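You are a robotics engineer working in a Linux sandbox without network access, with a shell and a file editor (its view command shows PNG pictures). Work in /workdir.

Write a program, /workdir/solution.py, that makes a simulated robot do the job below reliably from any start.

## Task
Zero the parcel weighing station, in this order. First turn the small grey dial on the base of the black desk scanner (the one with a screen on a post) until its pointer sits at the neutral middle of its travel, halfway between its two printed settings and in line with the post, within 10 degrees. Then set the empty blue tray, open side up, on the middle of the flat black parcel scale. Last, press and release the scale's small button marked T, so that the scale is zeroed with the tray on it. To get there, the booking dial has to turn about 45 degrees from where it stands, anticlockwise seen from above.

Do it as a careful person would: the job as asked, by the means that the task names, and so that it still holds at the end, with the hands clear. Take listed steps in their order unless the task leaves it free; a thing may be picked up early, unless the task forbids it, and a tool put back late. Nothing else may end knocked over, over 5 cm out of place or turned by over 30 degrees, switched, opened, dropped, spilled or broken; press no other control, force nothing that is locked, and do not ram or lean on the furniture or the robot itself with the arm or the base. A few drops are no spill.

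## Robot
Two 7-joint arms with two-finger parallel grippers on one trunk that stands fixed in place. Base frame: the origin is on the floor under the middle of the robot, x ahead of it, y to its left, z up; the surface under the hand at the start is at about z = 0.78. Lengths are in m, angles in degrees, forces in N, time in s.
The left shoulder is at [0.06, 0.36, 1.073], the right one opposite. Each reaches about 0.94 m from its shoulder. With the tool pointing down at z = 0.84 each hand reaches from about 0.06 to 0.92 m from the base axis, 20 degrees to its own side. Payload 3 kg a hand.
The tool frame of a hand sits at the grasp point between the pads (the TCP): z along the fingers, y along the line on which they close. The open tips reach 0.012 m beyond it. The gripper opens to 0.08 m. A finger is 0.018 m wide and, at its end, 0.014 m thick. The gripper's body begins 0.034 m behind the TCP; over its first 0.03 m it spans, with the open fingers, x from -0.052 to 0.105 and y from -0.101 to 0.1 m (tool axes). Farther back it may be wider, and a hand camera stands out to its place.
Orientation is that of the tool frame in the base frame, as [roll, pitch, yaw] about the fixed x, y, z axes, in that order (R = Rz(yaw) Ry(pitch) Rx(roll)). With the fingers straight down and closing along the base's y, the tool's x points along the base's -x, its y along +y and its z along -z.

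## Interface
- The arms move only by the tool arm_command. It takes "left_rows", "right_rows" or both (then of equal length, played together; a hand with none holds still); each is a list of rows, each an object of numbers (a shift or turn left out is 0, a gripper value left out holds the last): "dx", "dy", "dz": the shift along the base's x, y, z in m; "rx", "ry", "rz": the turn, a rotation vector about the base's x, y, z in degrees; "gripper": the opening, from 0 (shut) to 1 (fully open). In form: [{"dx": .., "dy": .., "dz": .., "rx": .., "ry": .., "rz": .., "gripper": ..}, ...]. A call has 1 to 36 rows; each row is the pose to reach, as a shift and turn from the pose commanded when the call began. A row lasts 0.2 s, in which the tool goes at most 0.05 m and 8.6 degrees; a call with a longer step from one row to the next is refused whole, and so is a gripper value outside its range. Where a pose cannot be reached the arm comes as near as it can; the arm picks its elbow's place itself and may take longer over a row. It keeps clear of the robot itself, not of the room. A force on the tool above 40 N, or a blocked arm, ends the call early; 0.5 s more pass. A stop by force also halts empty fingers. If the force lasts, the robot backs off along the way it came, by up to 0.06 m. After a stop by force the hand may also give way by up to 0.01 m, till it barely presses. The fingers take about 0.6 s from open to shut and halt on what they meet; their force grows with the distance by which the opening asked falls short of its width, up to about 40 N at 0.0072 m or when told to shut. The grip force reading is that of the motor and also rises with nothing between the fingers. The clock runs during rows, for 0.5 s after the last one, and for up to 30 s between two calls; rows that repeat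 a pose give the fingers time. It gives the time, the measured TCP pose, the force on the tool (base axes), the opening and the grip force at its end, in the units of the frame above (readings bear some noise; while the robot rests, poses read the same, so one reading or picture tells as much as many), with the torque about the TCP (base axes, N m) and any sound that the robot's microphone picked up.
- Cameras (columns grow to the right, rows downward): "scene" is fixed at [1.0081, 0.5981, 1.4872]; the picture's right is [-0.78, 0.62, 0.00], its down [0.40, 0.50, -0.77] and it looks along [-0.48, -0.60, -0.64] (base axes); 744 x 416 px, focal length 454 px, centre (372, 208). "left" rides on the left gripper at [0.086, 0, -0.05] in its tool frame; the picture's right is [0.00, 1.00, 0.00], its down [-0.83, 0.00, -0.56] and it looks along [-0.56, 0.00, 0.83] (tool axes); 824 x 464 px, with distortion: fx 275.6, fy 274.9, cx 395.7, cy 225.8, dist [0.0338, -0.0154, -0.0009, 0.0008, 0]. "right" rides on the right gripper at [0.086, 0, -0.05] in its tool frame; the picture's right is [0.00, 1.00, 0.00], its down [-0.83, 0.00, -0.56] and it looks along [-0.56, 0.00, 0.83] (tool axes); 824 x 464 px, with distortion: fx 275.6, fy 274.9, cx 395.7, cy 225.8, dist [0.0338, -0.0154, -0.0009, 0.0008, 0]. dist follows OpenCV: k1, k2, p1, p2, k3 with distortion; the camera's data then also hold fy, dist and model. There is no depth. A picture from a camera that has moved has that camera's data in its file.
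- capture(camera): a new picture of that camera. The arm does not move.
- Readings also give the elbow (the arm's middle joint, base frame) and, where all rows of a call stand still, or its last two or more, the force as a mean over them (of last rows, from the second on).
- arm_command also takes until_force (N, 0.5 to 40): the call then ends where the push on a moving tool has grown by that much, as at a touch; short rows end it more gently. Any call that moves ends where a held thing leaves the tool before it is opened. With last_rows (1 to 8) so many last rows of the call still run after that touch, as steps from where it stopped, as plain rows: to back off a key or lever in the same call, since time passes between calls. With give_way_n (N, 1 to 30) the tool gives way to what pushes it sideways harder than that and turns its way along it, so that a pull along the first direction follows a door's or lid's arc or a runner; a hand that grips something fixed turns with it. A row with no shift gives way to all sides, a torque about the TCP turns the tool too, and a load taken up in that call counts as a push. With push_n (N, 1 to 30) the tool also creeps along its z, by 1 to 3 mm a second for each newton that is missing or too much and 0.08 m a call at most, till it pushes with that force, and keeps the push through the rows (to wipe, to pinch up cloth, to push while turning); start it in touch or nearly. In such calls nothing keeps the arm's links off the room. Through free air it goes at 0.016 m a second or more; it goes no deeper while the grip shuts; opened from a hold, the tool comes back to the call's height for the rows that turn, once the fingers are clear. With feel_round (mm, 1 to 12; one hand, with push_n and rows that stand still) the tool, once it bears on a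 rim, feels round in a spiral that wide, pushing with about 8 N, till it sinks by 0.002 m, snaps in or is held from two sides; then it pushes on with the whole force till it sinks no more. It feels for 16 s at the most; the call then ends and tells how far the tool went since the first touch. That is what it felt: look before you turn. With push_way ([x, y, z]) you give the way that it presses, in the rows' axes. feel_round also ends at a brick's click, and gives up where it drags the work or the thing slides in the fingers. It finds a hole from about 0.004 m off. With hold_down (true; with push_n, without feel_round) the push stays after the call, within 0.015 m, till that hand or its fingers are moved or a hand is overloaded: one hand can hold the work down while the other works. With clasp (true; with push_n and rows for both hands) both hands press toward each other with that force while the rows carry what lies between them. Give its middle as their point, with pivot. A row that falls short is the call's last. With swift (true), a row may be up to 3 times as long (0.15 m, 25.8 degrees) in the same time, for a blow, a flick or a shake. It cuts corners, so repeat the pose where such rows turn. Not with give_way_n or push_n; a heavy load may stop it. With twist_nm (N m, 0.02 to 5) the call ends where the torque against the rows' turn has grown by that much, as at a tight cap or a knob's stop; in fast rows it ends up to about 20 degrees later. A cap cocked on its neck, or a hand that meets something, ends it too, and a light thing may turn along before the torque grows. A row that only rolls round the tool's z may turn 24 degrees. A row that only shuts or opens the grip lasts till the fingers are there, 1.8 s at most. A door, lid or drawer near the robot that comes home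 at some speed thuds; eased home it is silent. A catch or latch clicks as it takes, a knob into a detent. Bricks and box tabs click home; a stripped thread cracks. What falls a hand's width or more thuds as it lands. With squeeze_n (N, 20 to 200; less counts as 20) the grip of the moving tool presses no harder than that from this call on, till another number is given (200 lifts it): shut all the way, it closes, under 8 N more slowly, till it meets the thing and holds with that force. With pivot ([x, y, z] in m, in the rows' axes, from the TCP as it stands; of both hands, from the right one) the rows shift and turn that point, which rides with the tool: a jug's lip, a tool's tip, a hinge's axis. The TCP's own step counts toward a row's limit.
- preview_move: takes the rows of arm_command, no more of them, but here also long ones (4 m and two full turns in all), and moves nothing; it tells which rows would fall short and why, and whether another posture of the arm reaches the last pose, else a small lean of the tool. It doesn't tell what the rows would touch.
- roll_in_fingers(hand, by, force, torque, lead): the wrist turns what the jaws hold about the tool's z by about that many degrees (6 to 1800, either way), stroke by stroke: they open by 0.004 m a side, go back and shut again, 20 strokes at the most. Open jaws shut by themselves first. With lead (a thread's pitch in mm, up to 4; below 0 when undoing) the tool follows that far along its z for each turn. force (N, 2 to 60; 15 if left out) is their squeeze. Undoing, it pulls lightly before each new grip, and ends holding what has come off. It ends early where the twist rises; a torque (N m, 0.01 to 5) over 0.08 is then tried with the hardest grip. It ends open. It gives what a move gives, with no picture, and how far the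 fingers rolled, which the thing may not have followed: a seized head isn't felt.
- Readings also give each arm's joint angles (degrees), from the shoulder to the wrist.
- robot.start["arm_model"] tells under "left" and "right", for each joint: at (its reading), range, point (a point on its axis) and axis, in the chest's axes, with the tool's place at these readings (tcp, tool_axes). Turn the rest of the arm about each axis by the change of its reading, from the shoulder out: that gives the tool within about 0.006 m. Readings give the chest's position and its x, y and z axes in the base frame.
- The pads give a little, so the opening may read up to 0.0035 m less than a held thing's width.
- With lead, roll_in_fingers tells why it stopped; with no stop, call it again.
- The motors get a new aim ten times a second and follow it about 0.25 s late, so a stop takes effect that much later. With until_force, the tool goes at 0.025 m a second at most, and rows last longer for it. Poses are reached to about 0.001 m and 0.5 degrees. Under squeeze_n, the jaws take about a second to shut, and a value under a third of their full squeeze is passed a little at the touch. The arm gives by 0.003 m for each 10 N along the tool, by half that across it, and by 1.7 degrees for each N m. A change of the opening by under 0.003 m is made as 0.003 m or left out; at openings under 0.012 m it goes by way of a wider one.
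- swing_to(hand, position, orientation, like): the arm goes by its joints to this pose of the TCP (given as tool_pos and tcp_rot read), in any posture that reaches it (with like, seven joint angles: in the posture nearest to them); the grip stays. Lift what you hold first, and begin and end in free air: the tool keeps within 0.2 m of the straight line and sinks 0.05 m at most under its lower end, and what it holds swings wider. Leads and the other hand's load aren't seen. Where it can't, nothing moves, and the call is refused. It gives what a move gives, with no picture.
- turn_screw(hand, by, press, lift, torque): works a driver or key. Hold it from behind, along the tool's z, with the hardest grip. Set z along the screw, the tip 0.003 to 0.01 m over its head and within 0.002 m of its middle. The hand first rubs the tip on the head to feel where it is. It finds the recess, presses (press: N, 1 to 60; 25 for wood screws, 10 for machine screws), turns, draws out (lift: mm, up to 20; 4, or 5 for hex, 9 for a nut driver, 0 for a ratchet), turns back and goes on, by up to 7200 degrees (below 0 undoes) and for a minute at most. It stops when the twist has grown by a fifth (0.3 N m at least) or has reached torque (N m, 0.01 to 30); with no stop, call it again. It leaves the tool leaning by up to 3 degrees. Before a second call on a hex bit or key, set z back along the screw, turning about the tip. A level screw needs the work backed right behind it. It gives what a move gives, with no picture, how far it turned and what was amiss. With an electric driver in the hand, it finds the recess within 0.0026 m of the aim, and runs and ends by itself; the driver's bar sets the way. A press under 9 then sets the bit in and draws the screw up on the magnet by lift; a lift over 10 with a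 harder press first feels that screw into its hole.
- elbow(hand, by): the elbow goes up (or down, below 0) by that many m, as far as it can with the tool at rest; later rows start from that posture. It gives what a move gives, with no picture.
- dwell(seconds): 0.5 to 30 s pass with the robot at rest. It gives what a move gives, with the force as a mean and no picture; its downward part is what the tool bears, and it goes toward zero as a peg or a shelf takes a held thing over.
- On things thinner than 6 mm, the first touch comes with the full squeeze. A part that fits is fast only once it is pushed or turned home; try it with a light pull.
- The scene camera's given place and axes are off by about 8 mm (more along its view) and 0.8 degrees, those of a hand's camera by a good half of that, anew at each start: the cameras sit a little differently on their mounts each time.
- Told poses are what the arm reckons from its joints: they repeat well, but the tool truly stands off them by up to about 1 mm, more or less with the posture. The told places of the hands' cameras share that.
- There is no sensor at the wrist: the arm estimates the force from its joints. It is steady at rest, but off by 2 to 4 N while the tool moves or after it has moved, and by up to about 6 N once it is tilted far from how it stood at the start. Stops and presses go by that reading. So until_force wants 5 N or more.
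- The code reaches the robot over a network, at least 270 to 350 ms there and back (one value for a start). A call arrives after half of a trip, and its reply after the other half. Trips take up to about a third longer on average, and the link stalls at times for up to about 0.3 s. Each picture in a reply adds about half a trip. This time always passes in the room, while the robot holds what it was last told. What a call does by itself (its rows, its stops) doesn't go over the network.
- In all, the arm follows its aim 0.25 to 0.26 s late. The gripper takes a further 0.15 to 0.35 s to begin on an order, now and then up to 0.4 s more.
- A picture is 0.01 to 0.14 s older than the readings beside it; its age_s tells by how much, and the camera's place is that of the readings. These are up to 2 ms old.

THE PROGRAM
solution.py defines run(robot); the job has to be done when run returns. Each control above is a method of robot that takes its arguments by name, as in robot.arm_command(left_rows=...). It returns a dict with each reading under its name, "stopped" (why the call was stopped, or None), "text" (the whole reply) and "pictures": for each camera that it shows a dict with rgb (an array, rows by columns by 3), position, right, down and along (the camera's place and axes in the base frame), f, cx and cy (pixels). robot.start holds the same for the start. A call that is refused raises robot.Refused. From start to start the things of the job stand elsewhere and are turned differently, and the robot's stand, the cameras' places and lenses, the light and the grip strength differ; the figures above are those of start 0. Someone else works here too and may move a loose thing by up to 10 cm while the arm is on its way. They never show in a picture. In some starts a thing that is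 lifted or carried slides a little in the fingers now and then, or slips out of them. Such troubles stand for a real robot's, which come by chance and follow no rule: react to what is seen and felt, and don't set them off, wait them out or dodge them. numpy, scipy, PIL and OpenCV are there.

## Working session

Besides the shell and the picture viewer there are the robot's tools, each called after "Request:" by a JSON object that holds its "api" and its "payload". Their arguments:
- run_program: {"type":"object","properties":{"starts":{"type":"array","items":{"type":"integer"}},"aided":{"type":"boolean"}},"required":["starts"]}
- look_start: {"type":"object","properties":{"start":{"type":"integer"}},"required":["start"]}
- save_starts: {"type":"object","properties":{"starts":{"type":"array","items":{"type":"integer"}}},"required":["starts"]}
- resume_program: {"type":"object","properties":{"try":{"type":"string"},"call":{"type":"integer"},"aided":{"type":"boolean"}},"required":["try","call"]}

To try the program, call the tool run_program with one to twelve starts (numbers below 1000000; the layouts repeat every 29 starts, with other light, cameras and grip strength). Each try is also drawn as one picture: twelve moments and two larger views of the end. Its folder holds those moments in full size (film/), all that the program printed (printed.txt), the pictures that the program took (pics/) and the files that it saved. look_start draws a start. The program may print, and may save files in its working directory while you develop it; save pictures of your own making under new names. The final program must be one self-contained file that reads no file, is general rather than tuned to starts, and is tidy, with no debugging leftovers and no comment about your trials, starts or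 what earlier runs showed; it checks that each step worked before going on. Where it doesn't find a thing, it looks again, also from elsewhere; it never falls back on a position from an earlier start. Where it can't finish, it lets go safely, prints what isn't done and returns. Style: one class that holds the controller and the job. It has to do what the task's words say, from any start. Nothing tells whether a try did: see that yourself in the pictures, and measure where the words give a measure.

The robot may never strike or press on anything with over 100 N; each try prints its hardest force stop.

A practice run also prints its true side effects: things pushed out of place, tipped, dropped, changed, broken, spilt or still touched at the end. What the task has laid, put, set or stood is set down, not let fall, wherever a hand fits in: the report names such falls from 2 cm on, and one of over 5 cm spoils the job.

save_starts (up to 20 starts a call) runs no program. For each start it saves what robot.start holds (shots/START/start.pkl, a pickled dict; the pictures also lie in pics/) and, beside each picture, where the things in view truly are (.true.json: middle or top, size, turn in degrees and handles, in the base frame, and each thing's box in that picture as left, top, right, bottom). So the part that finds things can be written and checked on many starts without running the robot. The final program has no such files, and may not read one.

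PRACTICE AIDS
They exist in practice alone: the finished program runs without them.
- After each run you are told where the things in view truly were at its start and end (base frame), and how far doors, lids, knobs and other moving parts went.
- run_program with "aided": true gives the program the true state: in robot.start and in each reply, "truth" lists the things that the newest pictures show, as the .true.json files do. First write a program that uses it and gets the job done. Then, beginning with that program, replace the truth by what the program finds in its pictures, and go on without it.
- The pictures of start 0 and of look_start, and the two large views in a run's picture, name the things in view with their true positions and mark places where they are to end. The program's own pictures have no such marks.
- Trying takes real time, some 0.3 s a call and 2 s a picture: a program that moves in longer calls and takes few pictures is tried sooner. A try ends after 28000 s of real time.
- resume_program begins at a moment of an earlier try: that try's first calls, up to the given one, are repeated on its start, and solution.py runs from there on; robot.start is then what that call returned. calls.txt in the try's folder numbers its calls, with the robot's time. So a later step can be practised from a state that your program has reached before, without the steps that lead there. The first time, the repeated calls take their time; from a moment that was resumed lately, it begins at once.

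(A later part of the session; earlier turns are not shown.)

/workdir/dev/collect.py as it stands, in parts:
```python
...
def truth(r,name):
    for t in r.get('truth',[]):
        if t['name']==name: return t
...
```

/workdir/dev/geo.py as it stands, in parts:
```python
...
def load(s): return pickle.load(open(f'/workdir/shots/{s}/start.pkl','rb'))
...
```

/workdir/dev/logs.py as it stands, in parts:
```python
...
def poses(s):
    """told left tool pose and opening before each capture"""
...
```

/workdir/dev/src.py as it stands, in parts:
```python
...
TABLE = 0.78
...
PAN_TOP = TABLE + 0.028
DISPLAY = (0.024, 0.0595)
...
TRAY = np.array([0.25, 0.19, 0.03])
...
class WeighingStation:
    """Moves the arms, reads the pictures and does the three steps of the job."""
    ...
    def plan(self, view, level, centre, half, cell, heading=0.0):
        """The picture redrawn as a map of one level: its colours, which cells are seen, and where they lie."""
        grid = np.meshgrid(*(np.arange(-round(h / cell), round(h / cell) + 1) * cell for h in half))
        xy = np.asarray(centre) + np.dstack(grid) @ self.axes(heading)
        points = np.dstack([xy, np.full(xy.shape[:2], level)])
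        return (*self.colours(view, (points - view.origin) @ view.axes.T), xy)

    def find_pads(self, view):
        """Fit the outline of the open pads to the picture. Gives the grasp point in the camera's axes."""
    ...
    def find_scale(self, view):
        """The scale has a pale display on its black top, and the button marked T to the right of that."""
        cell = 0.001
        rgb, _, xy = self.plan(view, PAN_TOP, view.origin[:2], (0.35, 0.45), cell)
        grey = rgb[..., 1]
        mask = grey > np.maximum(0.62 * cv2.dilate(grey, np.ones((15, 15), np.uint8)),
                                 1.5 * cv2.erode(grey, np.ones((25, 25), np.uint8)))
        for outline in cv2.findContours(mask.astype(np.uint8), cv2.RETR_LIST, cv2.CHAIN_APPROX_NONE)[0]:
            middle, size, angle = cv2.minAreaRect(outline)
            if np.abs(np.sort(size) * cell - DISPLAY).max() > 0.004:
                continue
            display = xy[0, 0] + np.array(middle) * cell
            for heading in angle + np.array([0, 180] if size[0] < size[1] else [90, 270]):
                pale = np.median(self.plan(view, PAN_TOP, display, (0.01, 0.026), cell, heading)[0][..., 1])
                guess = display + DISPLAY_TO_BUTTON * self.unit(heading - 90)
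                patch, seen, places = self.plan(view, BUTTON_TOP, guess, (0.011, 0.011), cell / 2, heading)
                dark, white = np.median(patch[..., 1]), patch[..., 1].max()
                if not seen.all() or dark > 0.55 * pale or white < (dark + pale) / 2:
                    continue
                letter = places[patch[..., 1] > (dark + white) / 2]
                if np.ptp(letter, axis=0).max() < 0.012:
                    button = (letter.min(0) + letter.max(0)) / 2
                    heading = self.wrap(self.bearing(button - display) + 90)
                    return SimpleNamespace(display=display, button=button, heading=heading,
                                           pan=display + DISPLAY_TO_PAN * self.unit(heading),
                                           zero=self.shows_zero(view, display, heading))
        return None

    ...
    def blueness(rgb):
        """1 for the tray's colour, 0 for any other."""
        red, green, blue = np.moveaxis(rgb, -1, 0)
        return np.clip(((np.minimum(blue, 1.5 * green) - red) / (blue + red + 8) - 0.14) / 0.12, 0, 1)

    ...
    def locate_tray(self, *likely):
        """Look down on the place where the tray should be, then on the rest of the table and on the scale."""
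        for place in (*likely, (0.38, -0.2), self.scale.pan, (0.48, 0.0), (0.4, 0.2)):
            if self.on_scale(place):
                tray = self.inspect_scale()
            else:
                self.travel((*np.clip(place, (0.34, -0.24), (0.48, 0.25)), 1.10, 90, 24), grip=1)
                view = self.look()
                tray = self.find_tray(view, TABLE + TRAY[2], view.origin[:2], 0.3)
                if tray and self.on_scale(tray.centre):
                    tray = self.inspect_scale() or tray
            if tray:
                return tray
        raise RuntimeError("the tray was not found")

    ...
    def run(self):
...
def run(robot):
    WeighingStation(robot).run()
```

View /workdir/v/a.png

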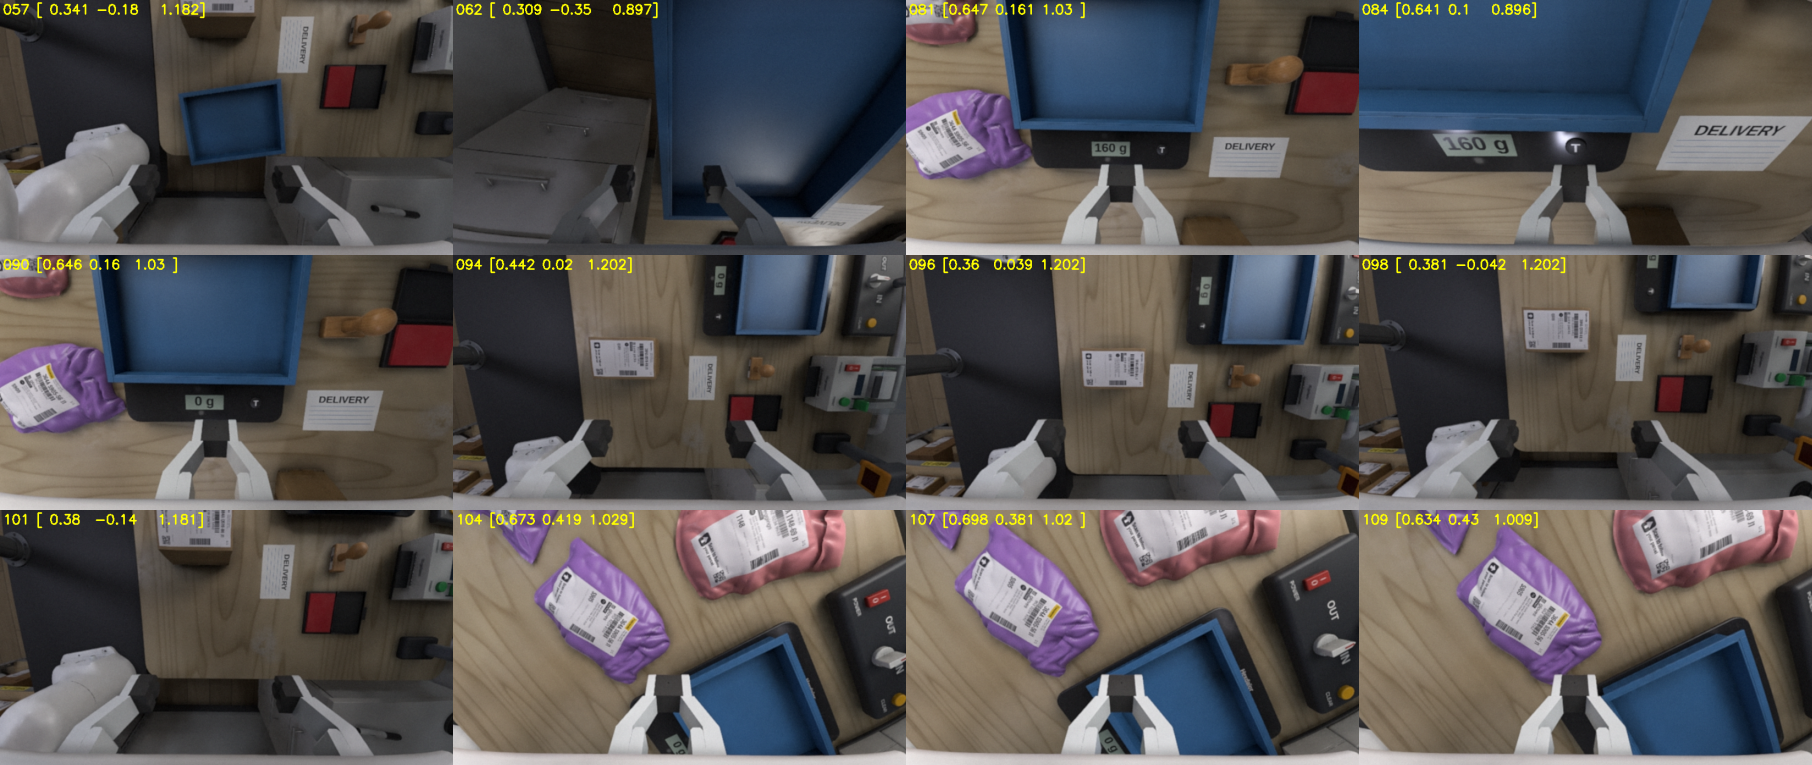

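```bash
cd /workdir/dev; cat > off.py <<'E'
import glob,json,sys,re,importlib,cv2,numpy as np
from types import SimpleNamespace as NS
from scipy.spatial.transform import Rotation
import src
def pic(f):
    d=json.load(open(f[:-3]+'json')); d['rgb']=cv2.imread(f)[...,::-1].copy()
    for k in('position','right','down','along'): d[k]=np.array(d[k])
    return d
TOOL=np.array([[0,1,0],[-0.829,0,-0.559],[-0.559,0,0.829]])
class Off:
    def __init__(s,run,cls=None):
        s.run=run; s.files=sorted(glob.glob(f'/workdir/runs/{run}/pics/*_left.png'))
        s.start=int(run.split('start')[1]); lay=s.start%29
        s.truth={}
        for f in glob.glob(f'/workdir/shots/{lay}/pics/*.true.json'):
            t=json.load(open(f)); t=t if isinstance(t,list) else t.get('things',t)
            for o in t: s.truth[o['name']]=o
        s.W=(cls or src.WeighingStation).__new__(cls or src.WeighingStation); W=s.W
        W.tool_in_camera=TOOL; s.nom=TOOL@np.array([-0.086,0,0.05]); W.tcp_in_camera=s.nom.copy()
        W.scale=None; W.reading={'left_gripper_width':0.08}; W.obstacles=np.zeros((0,3)); W.failed_grips=[]; W.placings=1
        s.poses=[s.pose(f) for f in s.files]
        for i,p in enumerate(s.poses):
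            if abs(p[3])<3 and abs(p[4]-18)<2 and abs(p[1]-0.33)<0.01:
                c=W.find_pads(s.view(i))
                if c is not None: W.tcp_in_camera=c
                break
    def pose(s,f):
        d=json.load(open(f[:-3]+'json')); A=np.array([d['right'],d['down'],d['along']])
        R=A.T@TOOL; tcp=np.array(d['position'])+s.nom@A
        az=np.degrees(np.arctan2(R[1,1],R[0,1]))+90; u=np.array([np.cos(np.radians(az)),np.sin(np.radians(az))])
        return np.array([*tcp,az,np.degrees(np.arctan2(R[:2,2]@u,-R[2,2]))])
    def view(s,i):
        p=pic(s.files[i]); A=np.array([p['right'],p['down'],p['along']])
        return NS(rgb=cv2.GaussianBlur(p['rgb'].astype(np.float32),(0,0),0.7),lens=p,axes=A,origin=s.poses[i][:3]-s.W.tcp_in_camera@A)
def runs(pat='0*'): return sorted(r.split('/')[-1] for r in glob.glob('/workdir/runs/'+pat) if int(r.split('/')[-1][:3])>=7)
E
cat > t6.py <<'E'
from off import *
from src import *
from multiprocessing import Pool
def cands(self,view):
    cell=0.001; out=[]
    rgb,_,xy=self.plan(view,PAN_TOP,view.origin[:2],(0.35,0.45),cell)
    grey=rgb[...,1]
    mask=grey>np.maximum(0.62*cv2.dilate(grey,np.ones((15,15),np.uint8)),1.5*cv2.erode(grey,np.ones((25,25),np.uint8)))
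    for outline in cv2.findContours(mask.astype(np.uint8),cv2.RETR_LIST,cv2.CHAIN_APPROX_NONE)[0]:
        middle,size,angle=cv2.minAreaRect(outline)
        if np.abs(np.sort(size)*cell-DISPLAY).max()>0.007: continue
        display=xy[0,0]+np.array(middle)*cell
        h=angle+(0 if size[0]<size[1] else 90)
        inner=self.plan(view,PAN_TOP,display,(0.01,0.026),cell,h)[0]
        pale=np.median(inner[...,1]); col=np.median(inner.reshape(-1,3),0)
        big=self.plan(view,PAN_TOP,display,(0.018,0.06),cell,h)[0].max(-1); ring=np.ones(big.shape,bool); ring[60-34:60+35,18-15:18+16]=False
        out.append((display,np.abs(np.sort(size)*cell-DISPLAY).max(),cv2.contourArea(outline)/np.prod(size),np.percentile(big[ring],[50,90])/pale,col/pale))
    return out
def job(r):
    o=Off(r); res=[]
    btn=np.array(o.truth['parcel scale tare button']['centre'][:2]) if 'parcel scale tare button' in o.truth else np.array(o.truth['booking dial']['centre'][:2])+(-0.36,-0.081)
    for i,p in enumerate(o.poses):
        if abs(p[4]-22)<1.5 and abs(p[3])<70:
            for c in cands(o.W,o.view(i)): res.append((r,i,np.linalg.norm(c[0]-btn-(0,0.081))<0.01,*c))
    return res
if __name__=='__main__':
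    R=sum(Pool(4).map(job,runs()),[])
    T=[r for r in R if r[2]]; F=[r for r in R if not r[2]]
    print(len(T),len(F))
    for k in (4,5,6,7): a=np.array([r[k] for r in T]); print(k,np.percentile(a,[0,5,50,95,100],axis=0).round(4).tolist())
    for r in F: print(r[0],r[1],*[np.round(x,3) for x in r[3:]])
E
nproc; time python t6.py
```

```text
2
107 54
4 [0.0005, 0.0005, 0.0005, 0.001, 0.0015]
5 [0.9246, 0.9542, 0.9854, 0.9993, 1.0]
6 [[0.2061, 0.225], [0.2207, 0.2396], [0.2496, 0.2831], [0.2942, 0.3514], [0.3885, 0.5087]]
7 [[0.8151, 1.0, 0.8366], [0.8196, 1.0, 0.8784], [0.8953, 1.0, 0.944], [0.9461, 1.0, 1.0181], [0.958, 1.0, 1.0242]]
007_start14 7 [0.74 0.42] 0.006 0.629 [0.   0.89] [1.04  1.    1.045]
007_start15 3 [0.423 0.346] 0.005 0.665 [1.097 2.41 ] [1.003 1.    0.991]
007_start28 7 [0.621 0.393] 0.007 0.54 [1.598 2.45 ] [1.318 1.    1.658]
007_start28 7 [ 0.71  -0.122] 0.007 0.904 [0.95  3.176] [0.937 1.    1.084]
007_start28 12 [0.58  0.347] 0.004 0.244 [1.733 2.187] [1.313 1.    1.663]
007_start28 14 [0.622 0.393] 0.004 0.491 [1.599 2.413] [1.306 1.    1.647]
007_start28 14 [0.432 0.029] 0.004 0.475 [1.913 3.757] [1.222 1.    0.688]
008_start12 3 [0.607 0.359] 0.006 0.491 [1.283 1.736] [1.443 1.    1.567]
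008_start12 3 [0.426 0.345] 0.005 0.663 [1.09  2.208] [1.071 1.    0.897]
008_start12 7 [ 0.761 -0.124] 0.005 0.717 [0.961 4.332] [1.026 1.    0.984]
008_start12 14 [ 0.761 -0.122] 0.007 0.754 [0.99  4.117] [1.028 1.    0.977]
008_start15 3 [0.422 0.345] 0.005 0.672 [1.069 2.381] [1.    1.    0.989]
008_start15 7 [0.432 0.014] 0.005 0.513 [1.328 1.452] [1.119 1.    0.805]
008_start15 14 [0.573 0.397] 0.007 0.392 [1.608 2.071] [1.326 1.    1.665]
008_start4 3 [0.418 0.357] 0.004 0.64 [1.044 2.298] [0.981 1.    1.034]
008_start4 7 [0.42  0.073] 0.006 0.424 [1.451 2.319] [1.233 1.    0.689]
008_start4 12 [0.432 0.016] 0.002 0.558 [1.294 1.413] [1.092 1.    0.835]
009_start17 7 [0.617 0.408] 0.007 0.576 [1.617 2.35 ] [1.207 1.    1.776]
009_start17 16 [ 0.707 -0.081] 0.007 0.837 [1.01  3.063] [0.874 1.    1.123]
009_start19 3 [0.433 0.344] 0.007 0.661 [1.102 2.335] [0.959 1.    0.98 ]
009_start19 16 [0.619 0.361] 0.007 0.592 [1.722 2.067] [1.259 1.    1.6  ]
009_start20 3 [0.423 0.35 ] 0.004 0.65 [1.172 2.623] [0.972 1.    0.982]
009_start20 12 [0.736 0.412] 0.004 0.632 [0.    0.936] [1.116 1.    1.064]
009_start20 12 [0.416 0.02 ] 0.003 0.337 [1.326 3.278] [1.228 1.    0.645]
009_start21 3 [0.456 0.101] 0.005 0.35 [1.357 1.971] [1.082 1.    0.815]
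009_start22 14 [0.619 0.389] 0.007 0.49 [1.559 2.22 ] [1.33  1.    1.643]
009_start22 14 [0.721 0.044] 0.006 0.536 [1.081 1.708] [0.641 1.    1.181]
009_start23 3 [0.606 0.408] 0.007 0.46 [1.365 1.885] [1.362 1.    1.744]
009_start23 3 [0.427 0.346] 0.004 0.657 [0.956 2.189] [1.001 1.    1.026]
009_start23 3 [ 0.448 -0.039] 0.005 0.687 [2.344 2.997] [0.653 1.    1.347]
009_start24 3 [0.422 0.349] 0.004 0.638 [1.551 3.233] [0.986 1.    1.024]
009_start25 3 [0.434 0.356] 0.006 0.675 [1.094 2.55 ] [1.058 1.    0.944]
009_start25 14 [0.789 0.413] 0.006 0.675 [0.    0.999] [1.143 1.    0.984]
009_start26 3 [0.558 0.355] 0.007 0.472 [1.413 1.962] [1.215 1.    1.794]
009_start27 3 [0.551 0.357] 0.006 0.531 [1.462 1.923] [1.337 1.    1.738]
009_start27 3 [ 0.343 -0.122] 0.006 0.392 [1.176 2.304] [1.122 1.    0.762]
009_start27 12 [ 0.707 -0.129] 0.007 0.833 [0.928 4.231] [0.987 1.    1.04 ]
010_start23 3 [0.426 0.346] 0.004 0.649 [0.953 2.183] [1.001 1.    1.026]
011_start18 15 [0.618 0.362] 0.007 0.58 [1.785 2.298] [1.372 1.    1.682]
011_start18 15 [0.567 0.125] 0.006 0.467 [1.295 5.137] [0.999 1.    1.064]
011_start18 22 [0.563 0.369] 0.001 0.471 [1.525 1.874] [1.395 1.    1.731]
011_start18 22 [0.934 0.159] 0.007 0.715 [0.29 0.37] [1.023 1.    0.976]
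011_start21 15 [0.795 0.464] 0.007 0.652 [0.    0.822] [0.988 1.    1.132]
011_start23 3 [0.6   0.515] 0.006 0.529 [0.832 1.052] [1.004 1.    1.052]
011_start23 3 [0.427 0.342] 0.005 0.654 [0.958 2.207] [1.    1.    1.026]
011_start32 3 [0.412 0.348] 0.003 0.644 [1.238 2.647] [0.986 1.    1.074]
011_start32 3 [0.663 0.069] 0.006 0.435 [1.212 1.414] [1.103 1.    0.87 ]
011_start32 21 [0.622 0.145] 0.003 0.357 [1.934 2.351] [0.549 1.    1.613]
011_start37 7 [0.679 0.044] 0.006 0.357 [1.508 1.834] [1.206 1.    0.723]
011_start37 13 [0.429 0.075] 0.007 0.514 [1.775 3.052] [1.297 1.    0.651]
011_start37 15 [0.568 0.381] 0.005 0.362 [1.867 2.384] [1.266 1.    1.6  ]
011_start39 3 [0.417 0.346] 0.004 0.672 [1.004 2.017] [0.984 1.    1.034]
011_start39 7 [ 0.709 -0.171] 0.006 0.84 [1.008 4.401] [0.975 1.    1.096]
011_start39 17 [ 0.709 -0.171] 0.006 0.854 [0.985 4.133] [0.974 1.    1.09 ]
real	0m14.861s
user	0m24.289s
sys	0m3.479s
```

```bash
cd /workdir/dev; python - <<'E'
s=open('src.py').read()
def rep(a,b):
    global s
    assert s.count(a)==1,(s.count(a),a)
    s=s.replace(a,b)
rep('''            if np.abs(np.sort(size) * cell - DISPLAY).max() > 0.004:
                continue''','''            if np.abs(np.sort(size) * cell - DISPLAY).max() > 0.004 or cv2.contourArea(outline) < 0.85 * np.prod(size):
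                continue''')
rep('''                pale = np.median(self.plan(view, PAN_TOP, display, (0.01, 0.026), cell, heading)[0][..., 1])
''','''                pale, around = (np.median(self.plan(view, PAN_TOP, display, half, cell, heading)[0][..., 1])
                                for half in ((0.01, 0.026), (0.018, 0.07)))
''')
rep('''if not seen.all() or dark > 0.55 * pale or white''','''if not seen.all() or max(dark, around) > 0.55 * pale or white''')
open('src.py','w').write(s)
E
cat > t7.py <<'E'
from off import *
from src import *
from multiprocessing import Pool
def score(self,view,rim,centre,reach):
    cell=0.003; box=tuple(2*round(side/cell/2)+1 for side in TRAY[:2]); b=-1
    for yaw in range(0,180,5):
        rgb,seen,xy=self.plan(view,rim,centre,TRAY[:2]/2+reach,cell,yaw)
        sc=cv2.boxFilter((2*self.blueness(rgb)-1)*seen,-1,box,borderType=cv2.BORDER_CONSTANT)
        sc[np.linalg.norm(xy-centre,axis=-1)>reach]=0; b=max(b,sc.max())
    return round(float(b),2)
def job(r):
    o=Off(r); res=[]; W=o.W
    pan=np.array(o.truth['booking dial']['centre'][:2])+(-0.227,0)
    for i,p in enumerate(o.poses):
        if abs(p[4]-22)<1.5 and abs(p[3])<10:
            v=o.view(i); s=W.find_scale(v)
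            res.append(('S',None if s is None else (round(float(np.linalg.norm(s.pan-pan))*1000),int(s.zero)),score(W,v,PAN_TOP+0.03,pan,0.17)))
        if abs(p[4]-24)<1.5 and abs(p[3]-90)<10 and p[2]<1.11:
            v=o.view(i); res.append(('T',score(W,v,TABLE+0.03,v.origin[:2],0.3)))
    return r,res
if __name__=='__main__':
    for r,res in Pool(2).map(job,runs()): print(r[2:].replace('start',''),' '.join(str(x[1:]).replace(' ','') for x in res))
E
time python t7.py
```

```text
7_14 ((1,1),0.0) ((1,1),0.0) ((1,0),0.74) ((1,1),0.74)
7_15 ((2,1),0.0) ((2,1),0.0) ((1,0),0.8) ((2,1),0.8)
7_28 ((2,1),0.0) ((3,1),0.0) ((3,0),0.75) ((4,1),0.76)
8_12 ((1,1),0.0) ((1,1),0.0) ((1,0),0.62) ((1,1),0.62)
8_15 ((1,1),0.0) ((2,1),0.0) (0.87,) ((1,0),0.74) ((2,1),0.74)
8_4 ((2,1),0.0) ((2,1),0.0) ((2,0),0.72) ((3,1),0.71)
8_5 ((2,1),0.0) ((2,1),0.0) (0.89,) ((1,0),0.8) ((2,1),0.78)
9_16 ((3,1),0.0) ((4,1),0.0) ((3,0),0.8) ((3,1),0.79)
9_17 ((2,1),0.0) ((3,1),0.0) (0.92,) ((3,0),0.81) ((3,1),0.82)
9_18 ((0,1),0.0)
9_19 ((2,1),0.0) ((3,1),0.0) (0.93,) ((3,0),0.74) ((4,1),0.74)
9_20 ((2,1),0.0) ((2,1),0.0) ((2,0),0.72) ((2,1),0.71)
9_21 ((3,1),0.0) ((1,1),0.0) (0.95,) (0.94,) (0.95,) (0.95,) (0.94,) (0.94,)
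9_22 ((1,1),0.0) ((3,1),0.0) ((2,0),0.75) ((2,1),0.75)
9_23 ((3,1),0.0) ((1,1),0.0) ((1,0),0.77) ((1,1),0.77)
9_24 ((2,1),0.0) ((3,1),0.0) ((2,0),0.72) ((3,1),0.71)
9_25 ((1,1),0.0) ((1,1),0.0) ((0,0),0.66) ((0,1),0.65)
9_26 ((0,1),0.0) ((2,1),0.0) ((1,0),0.79) ((1,1),0.79)
9_27 ((3,1),0.0) ((3,1),0.0) ((3,0),0.72) ((3,1),0.71)
0_18 ((1,1),0.0)
0_23 ((2,1),0.0)
1_18 ((1,1),0.0) ((0,1),0.0) (0.87,) (0.91,) ((1,0),0.73) ((1,1),0.72) (0.0,)
1_21 ((2,1),0.0) ((1,1),0.0) (0.96,) (0.93,) ((1,0),0.72) ((1,1),0.71)
1_23 ((2,1),0.0) ((1,1),0.0) (0.92,) ((1,0),0.74) ((1,1),0.74)
1_30 ((2,1),0.0) ((2,1),0.0) (0.93,) (0.92,) ((2,0),0.71) ((1,1),0.71)
1_31 ((2,1),0.0) ((1,1),0.0) (0.88,) ((2,0),0.72) ((2,1),0.72)
1_32 ((3,1),0.0) ((3,1),0.0) (0.92,) ((3,0),0.79) ((2,0),0.75) (None,0.88) ((3,0),0.76) ((2,1),0.76)
1_37 ((2,1),0.0) ((2,1),0.0) (0.91,) ((3,0),0.71) ((3,1),0.71)
1_39 ((2,1),0.0) ((3,1),0.0) (0.92,) (0.89,) ((3,0),0.73) ((4,1),0.74)
real	0m34.893s
user	1m1.793s
sys	0m3.414s
```

```bash
cd /workdir; cat > dev/drop.txt <<'E'


_move = WeighingStation.move
def _dropping(self, goal, **kw):
    if self.holding and not getattr(self, "dropped", False):
        self.legs = getattr(self, "legs", 0) + 1
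        leg, part = DROPS[int(round(self.robot.start["right_tool_pos"][0] * 1e4)) % len(DROPS)]
        if self.legs == leg:
            self.dropped = True
            _move(self, self.pose() + part * (np.array(goal) - self.pose()), **kw)
            print("DROP", leg, part, self.pose().round(3))
            self.holding = False
            _move(self, self.pose(), grip=0.25, hold=4)
            _move(self, self.pose(), grip=0, hold=4)
            return False
    return _move(self, goal, **kw)
WeighingStation.move = _dropping
DROPS = [(2, 1.0), (3, 0.6), (4, 0.3), (4, 0.7), (4, 1.0), (5, 0.5), (5, 0.9)]
E
sed -i 's/for place in (\*likely, (0.38, -0.2), self.scale.pan, (0.48, 0.0), (0.4, 0.2)):/for place in (*likely, (0.38, -0.2), self.scale.pan, (0.48, -0.05), (0.34, -0.24), (0.4, 0.2)):/' dev/src.py
cat dev/src.py dev/trace.txt dev/drop.txt > solution.py; python - <<'E'
import pickle
for s in range(40):
    d=pickle.load(open(f'/workdir/shots/{s}/start.pkl','rb')); print(s,int(round(d['right_tool_pos'][0]*1e4))%7,end=' | ')
E
```

```text
0 4 | 1 4 | 2 6 | 3 0 | 4 4 | 5 5 | 6 1 | 7 0 | 8 5 | 9 4 | 10 4 | 11 3 | 12 0 | 13 2 | 14 2 | 15 5 | 16 2 | 17 1 | 18 4 | 19 4 | 20 1 | 21 5 | 22 5 | 23 4 | 24 0 | 25 3 | 26 6 | 27 3 | 28 0 | 29 2 | 30 4 | 31 3 | 32 5 | 33 0 | 34 0 | 35 3 | 36 1 | 37 6 | 38 1 | 39 6 | 
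```

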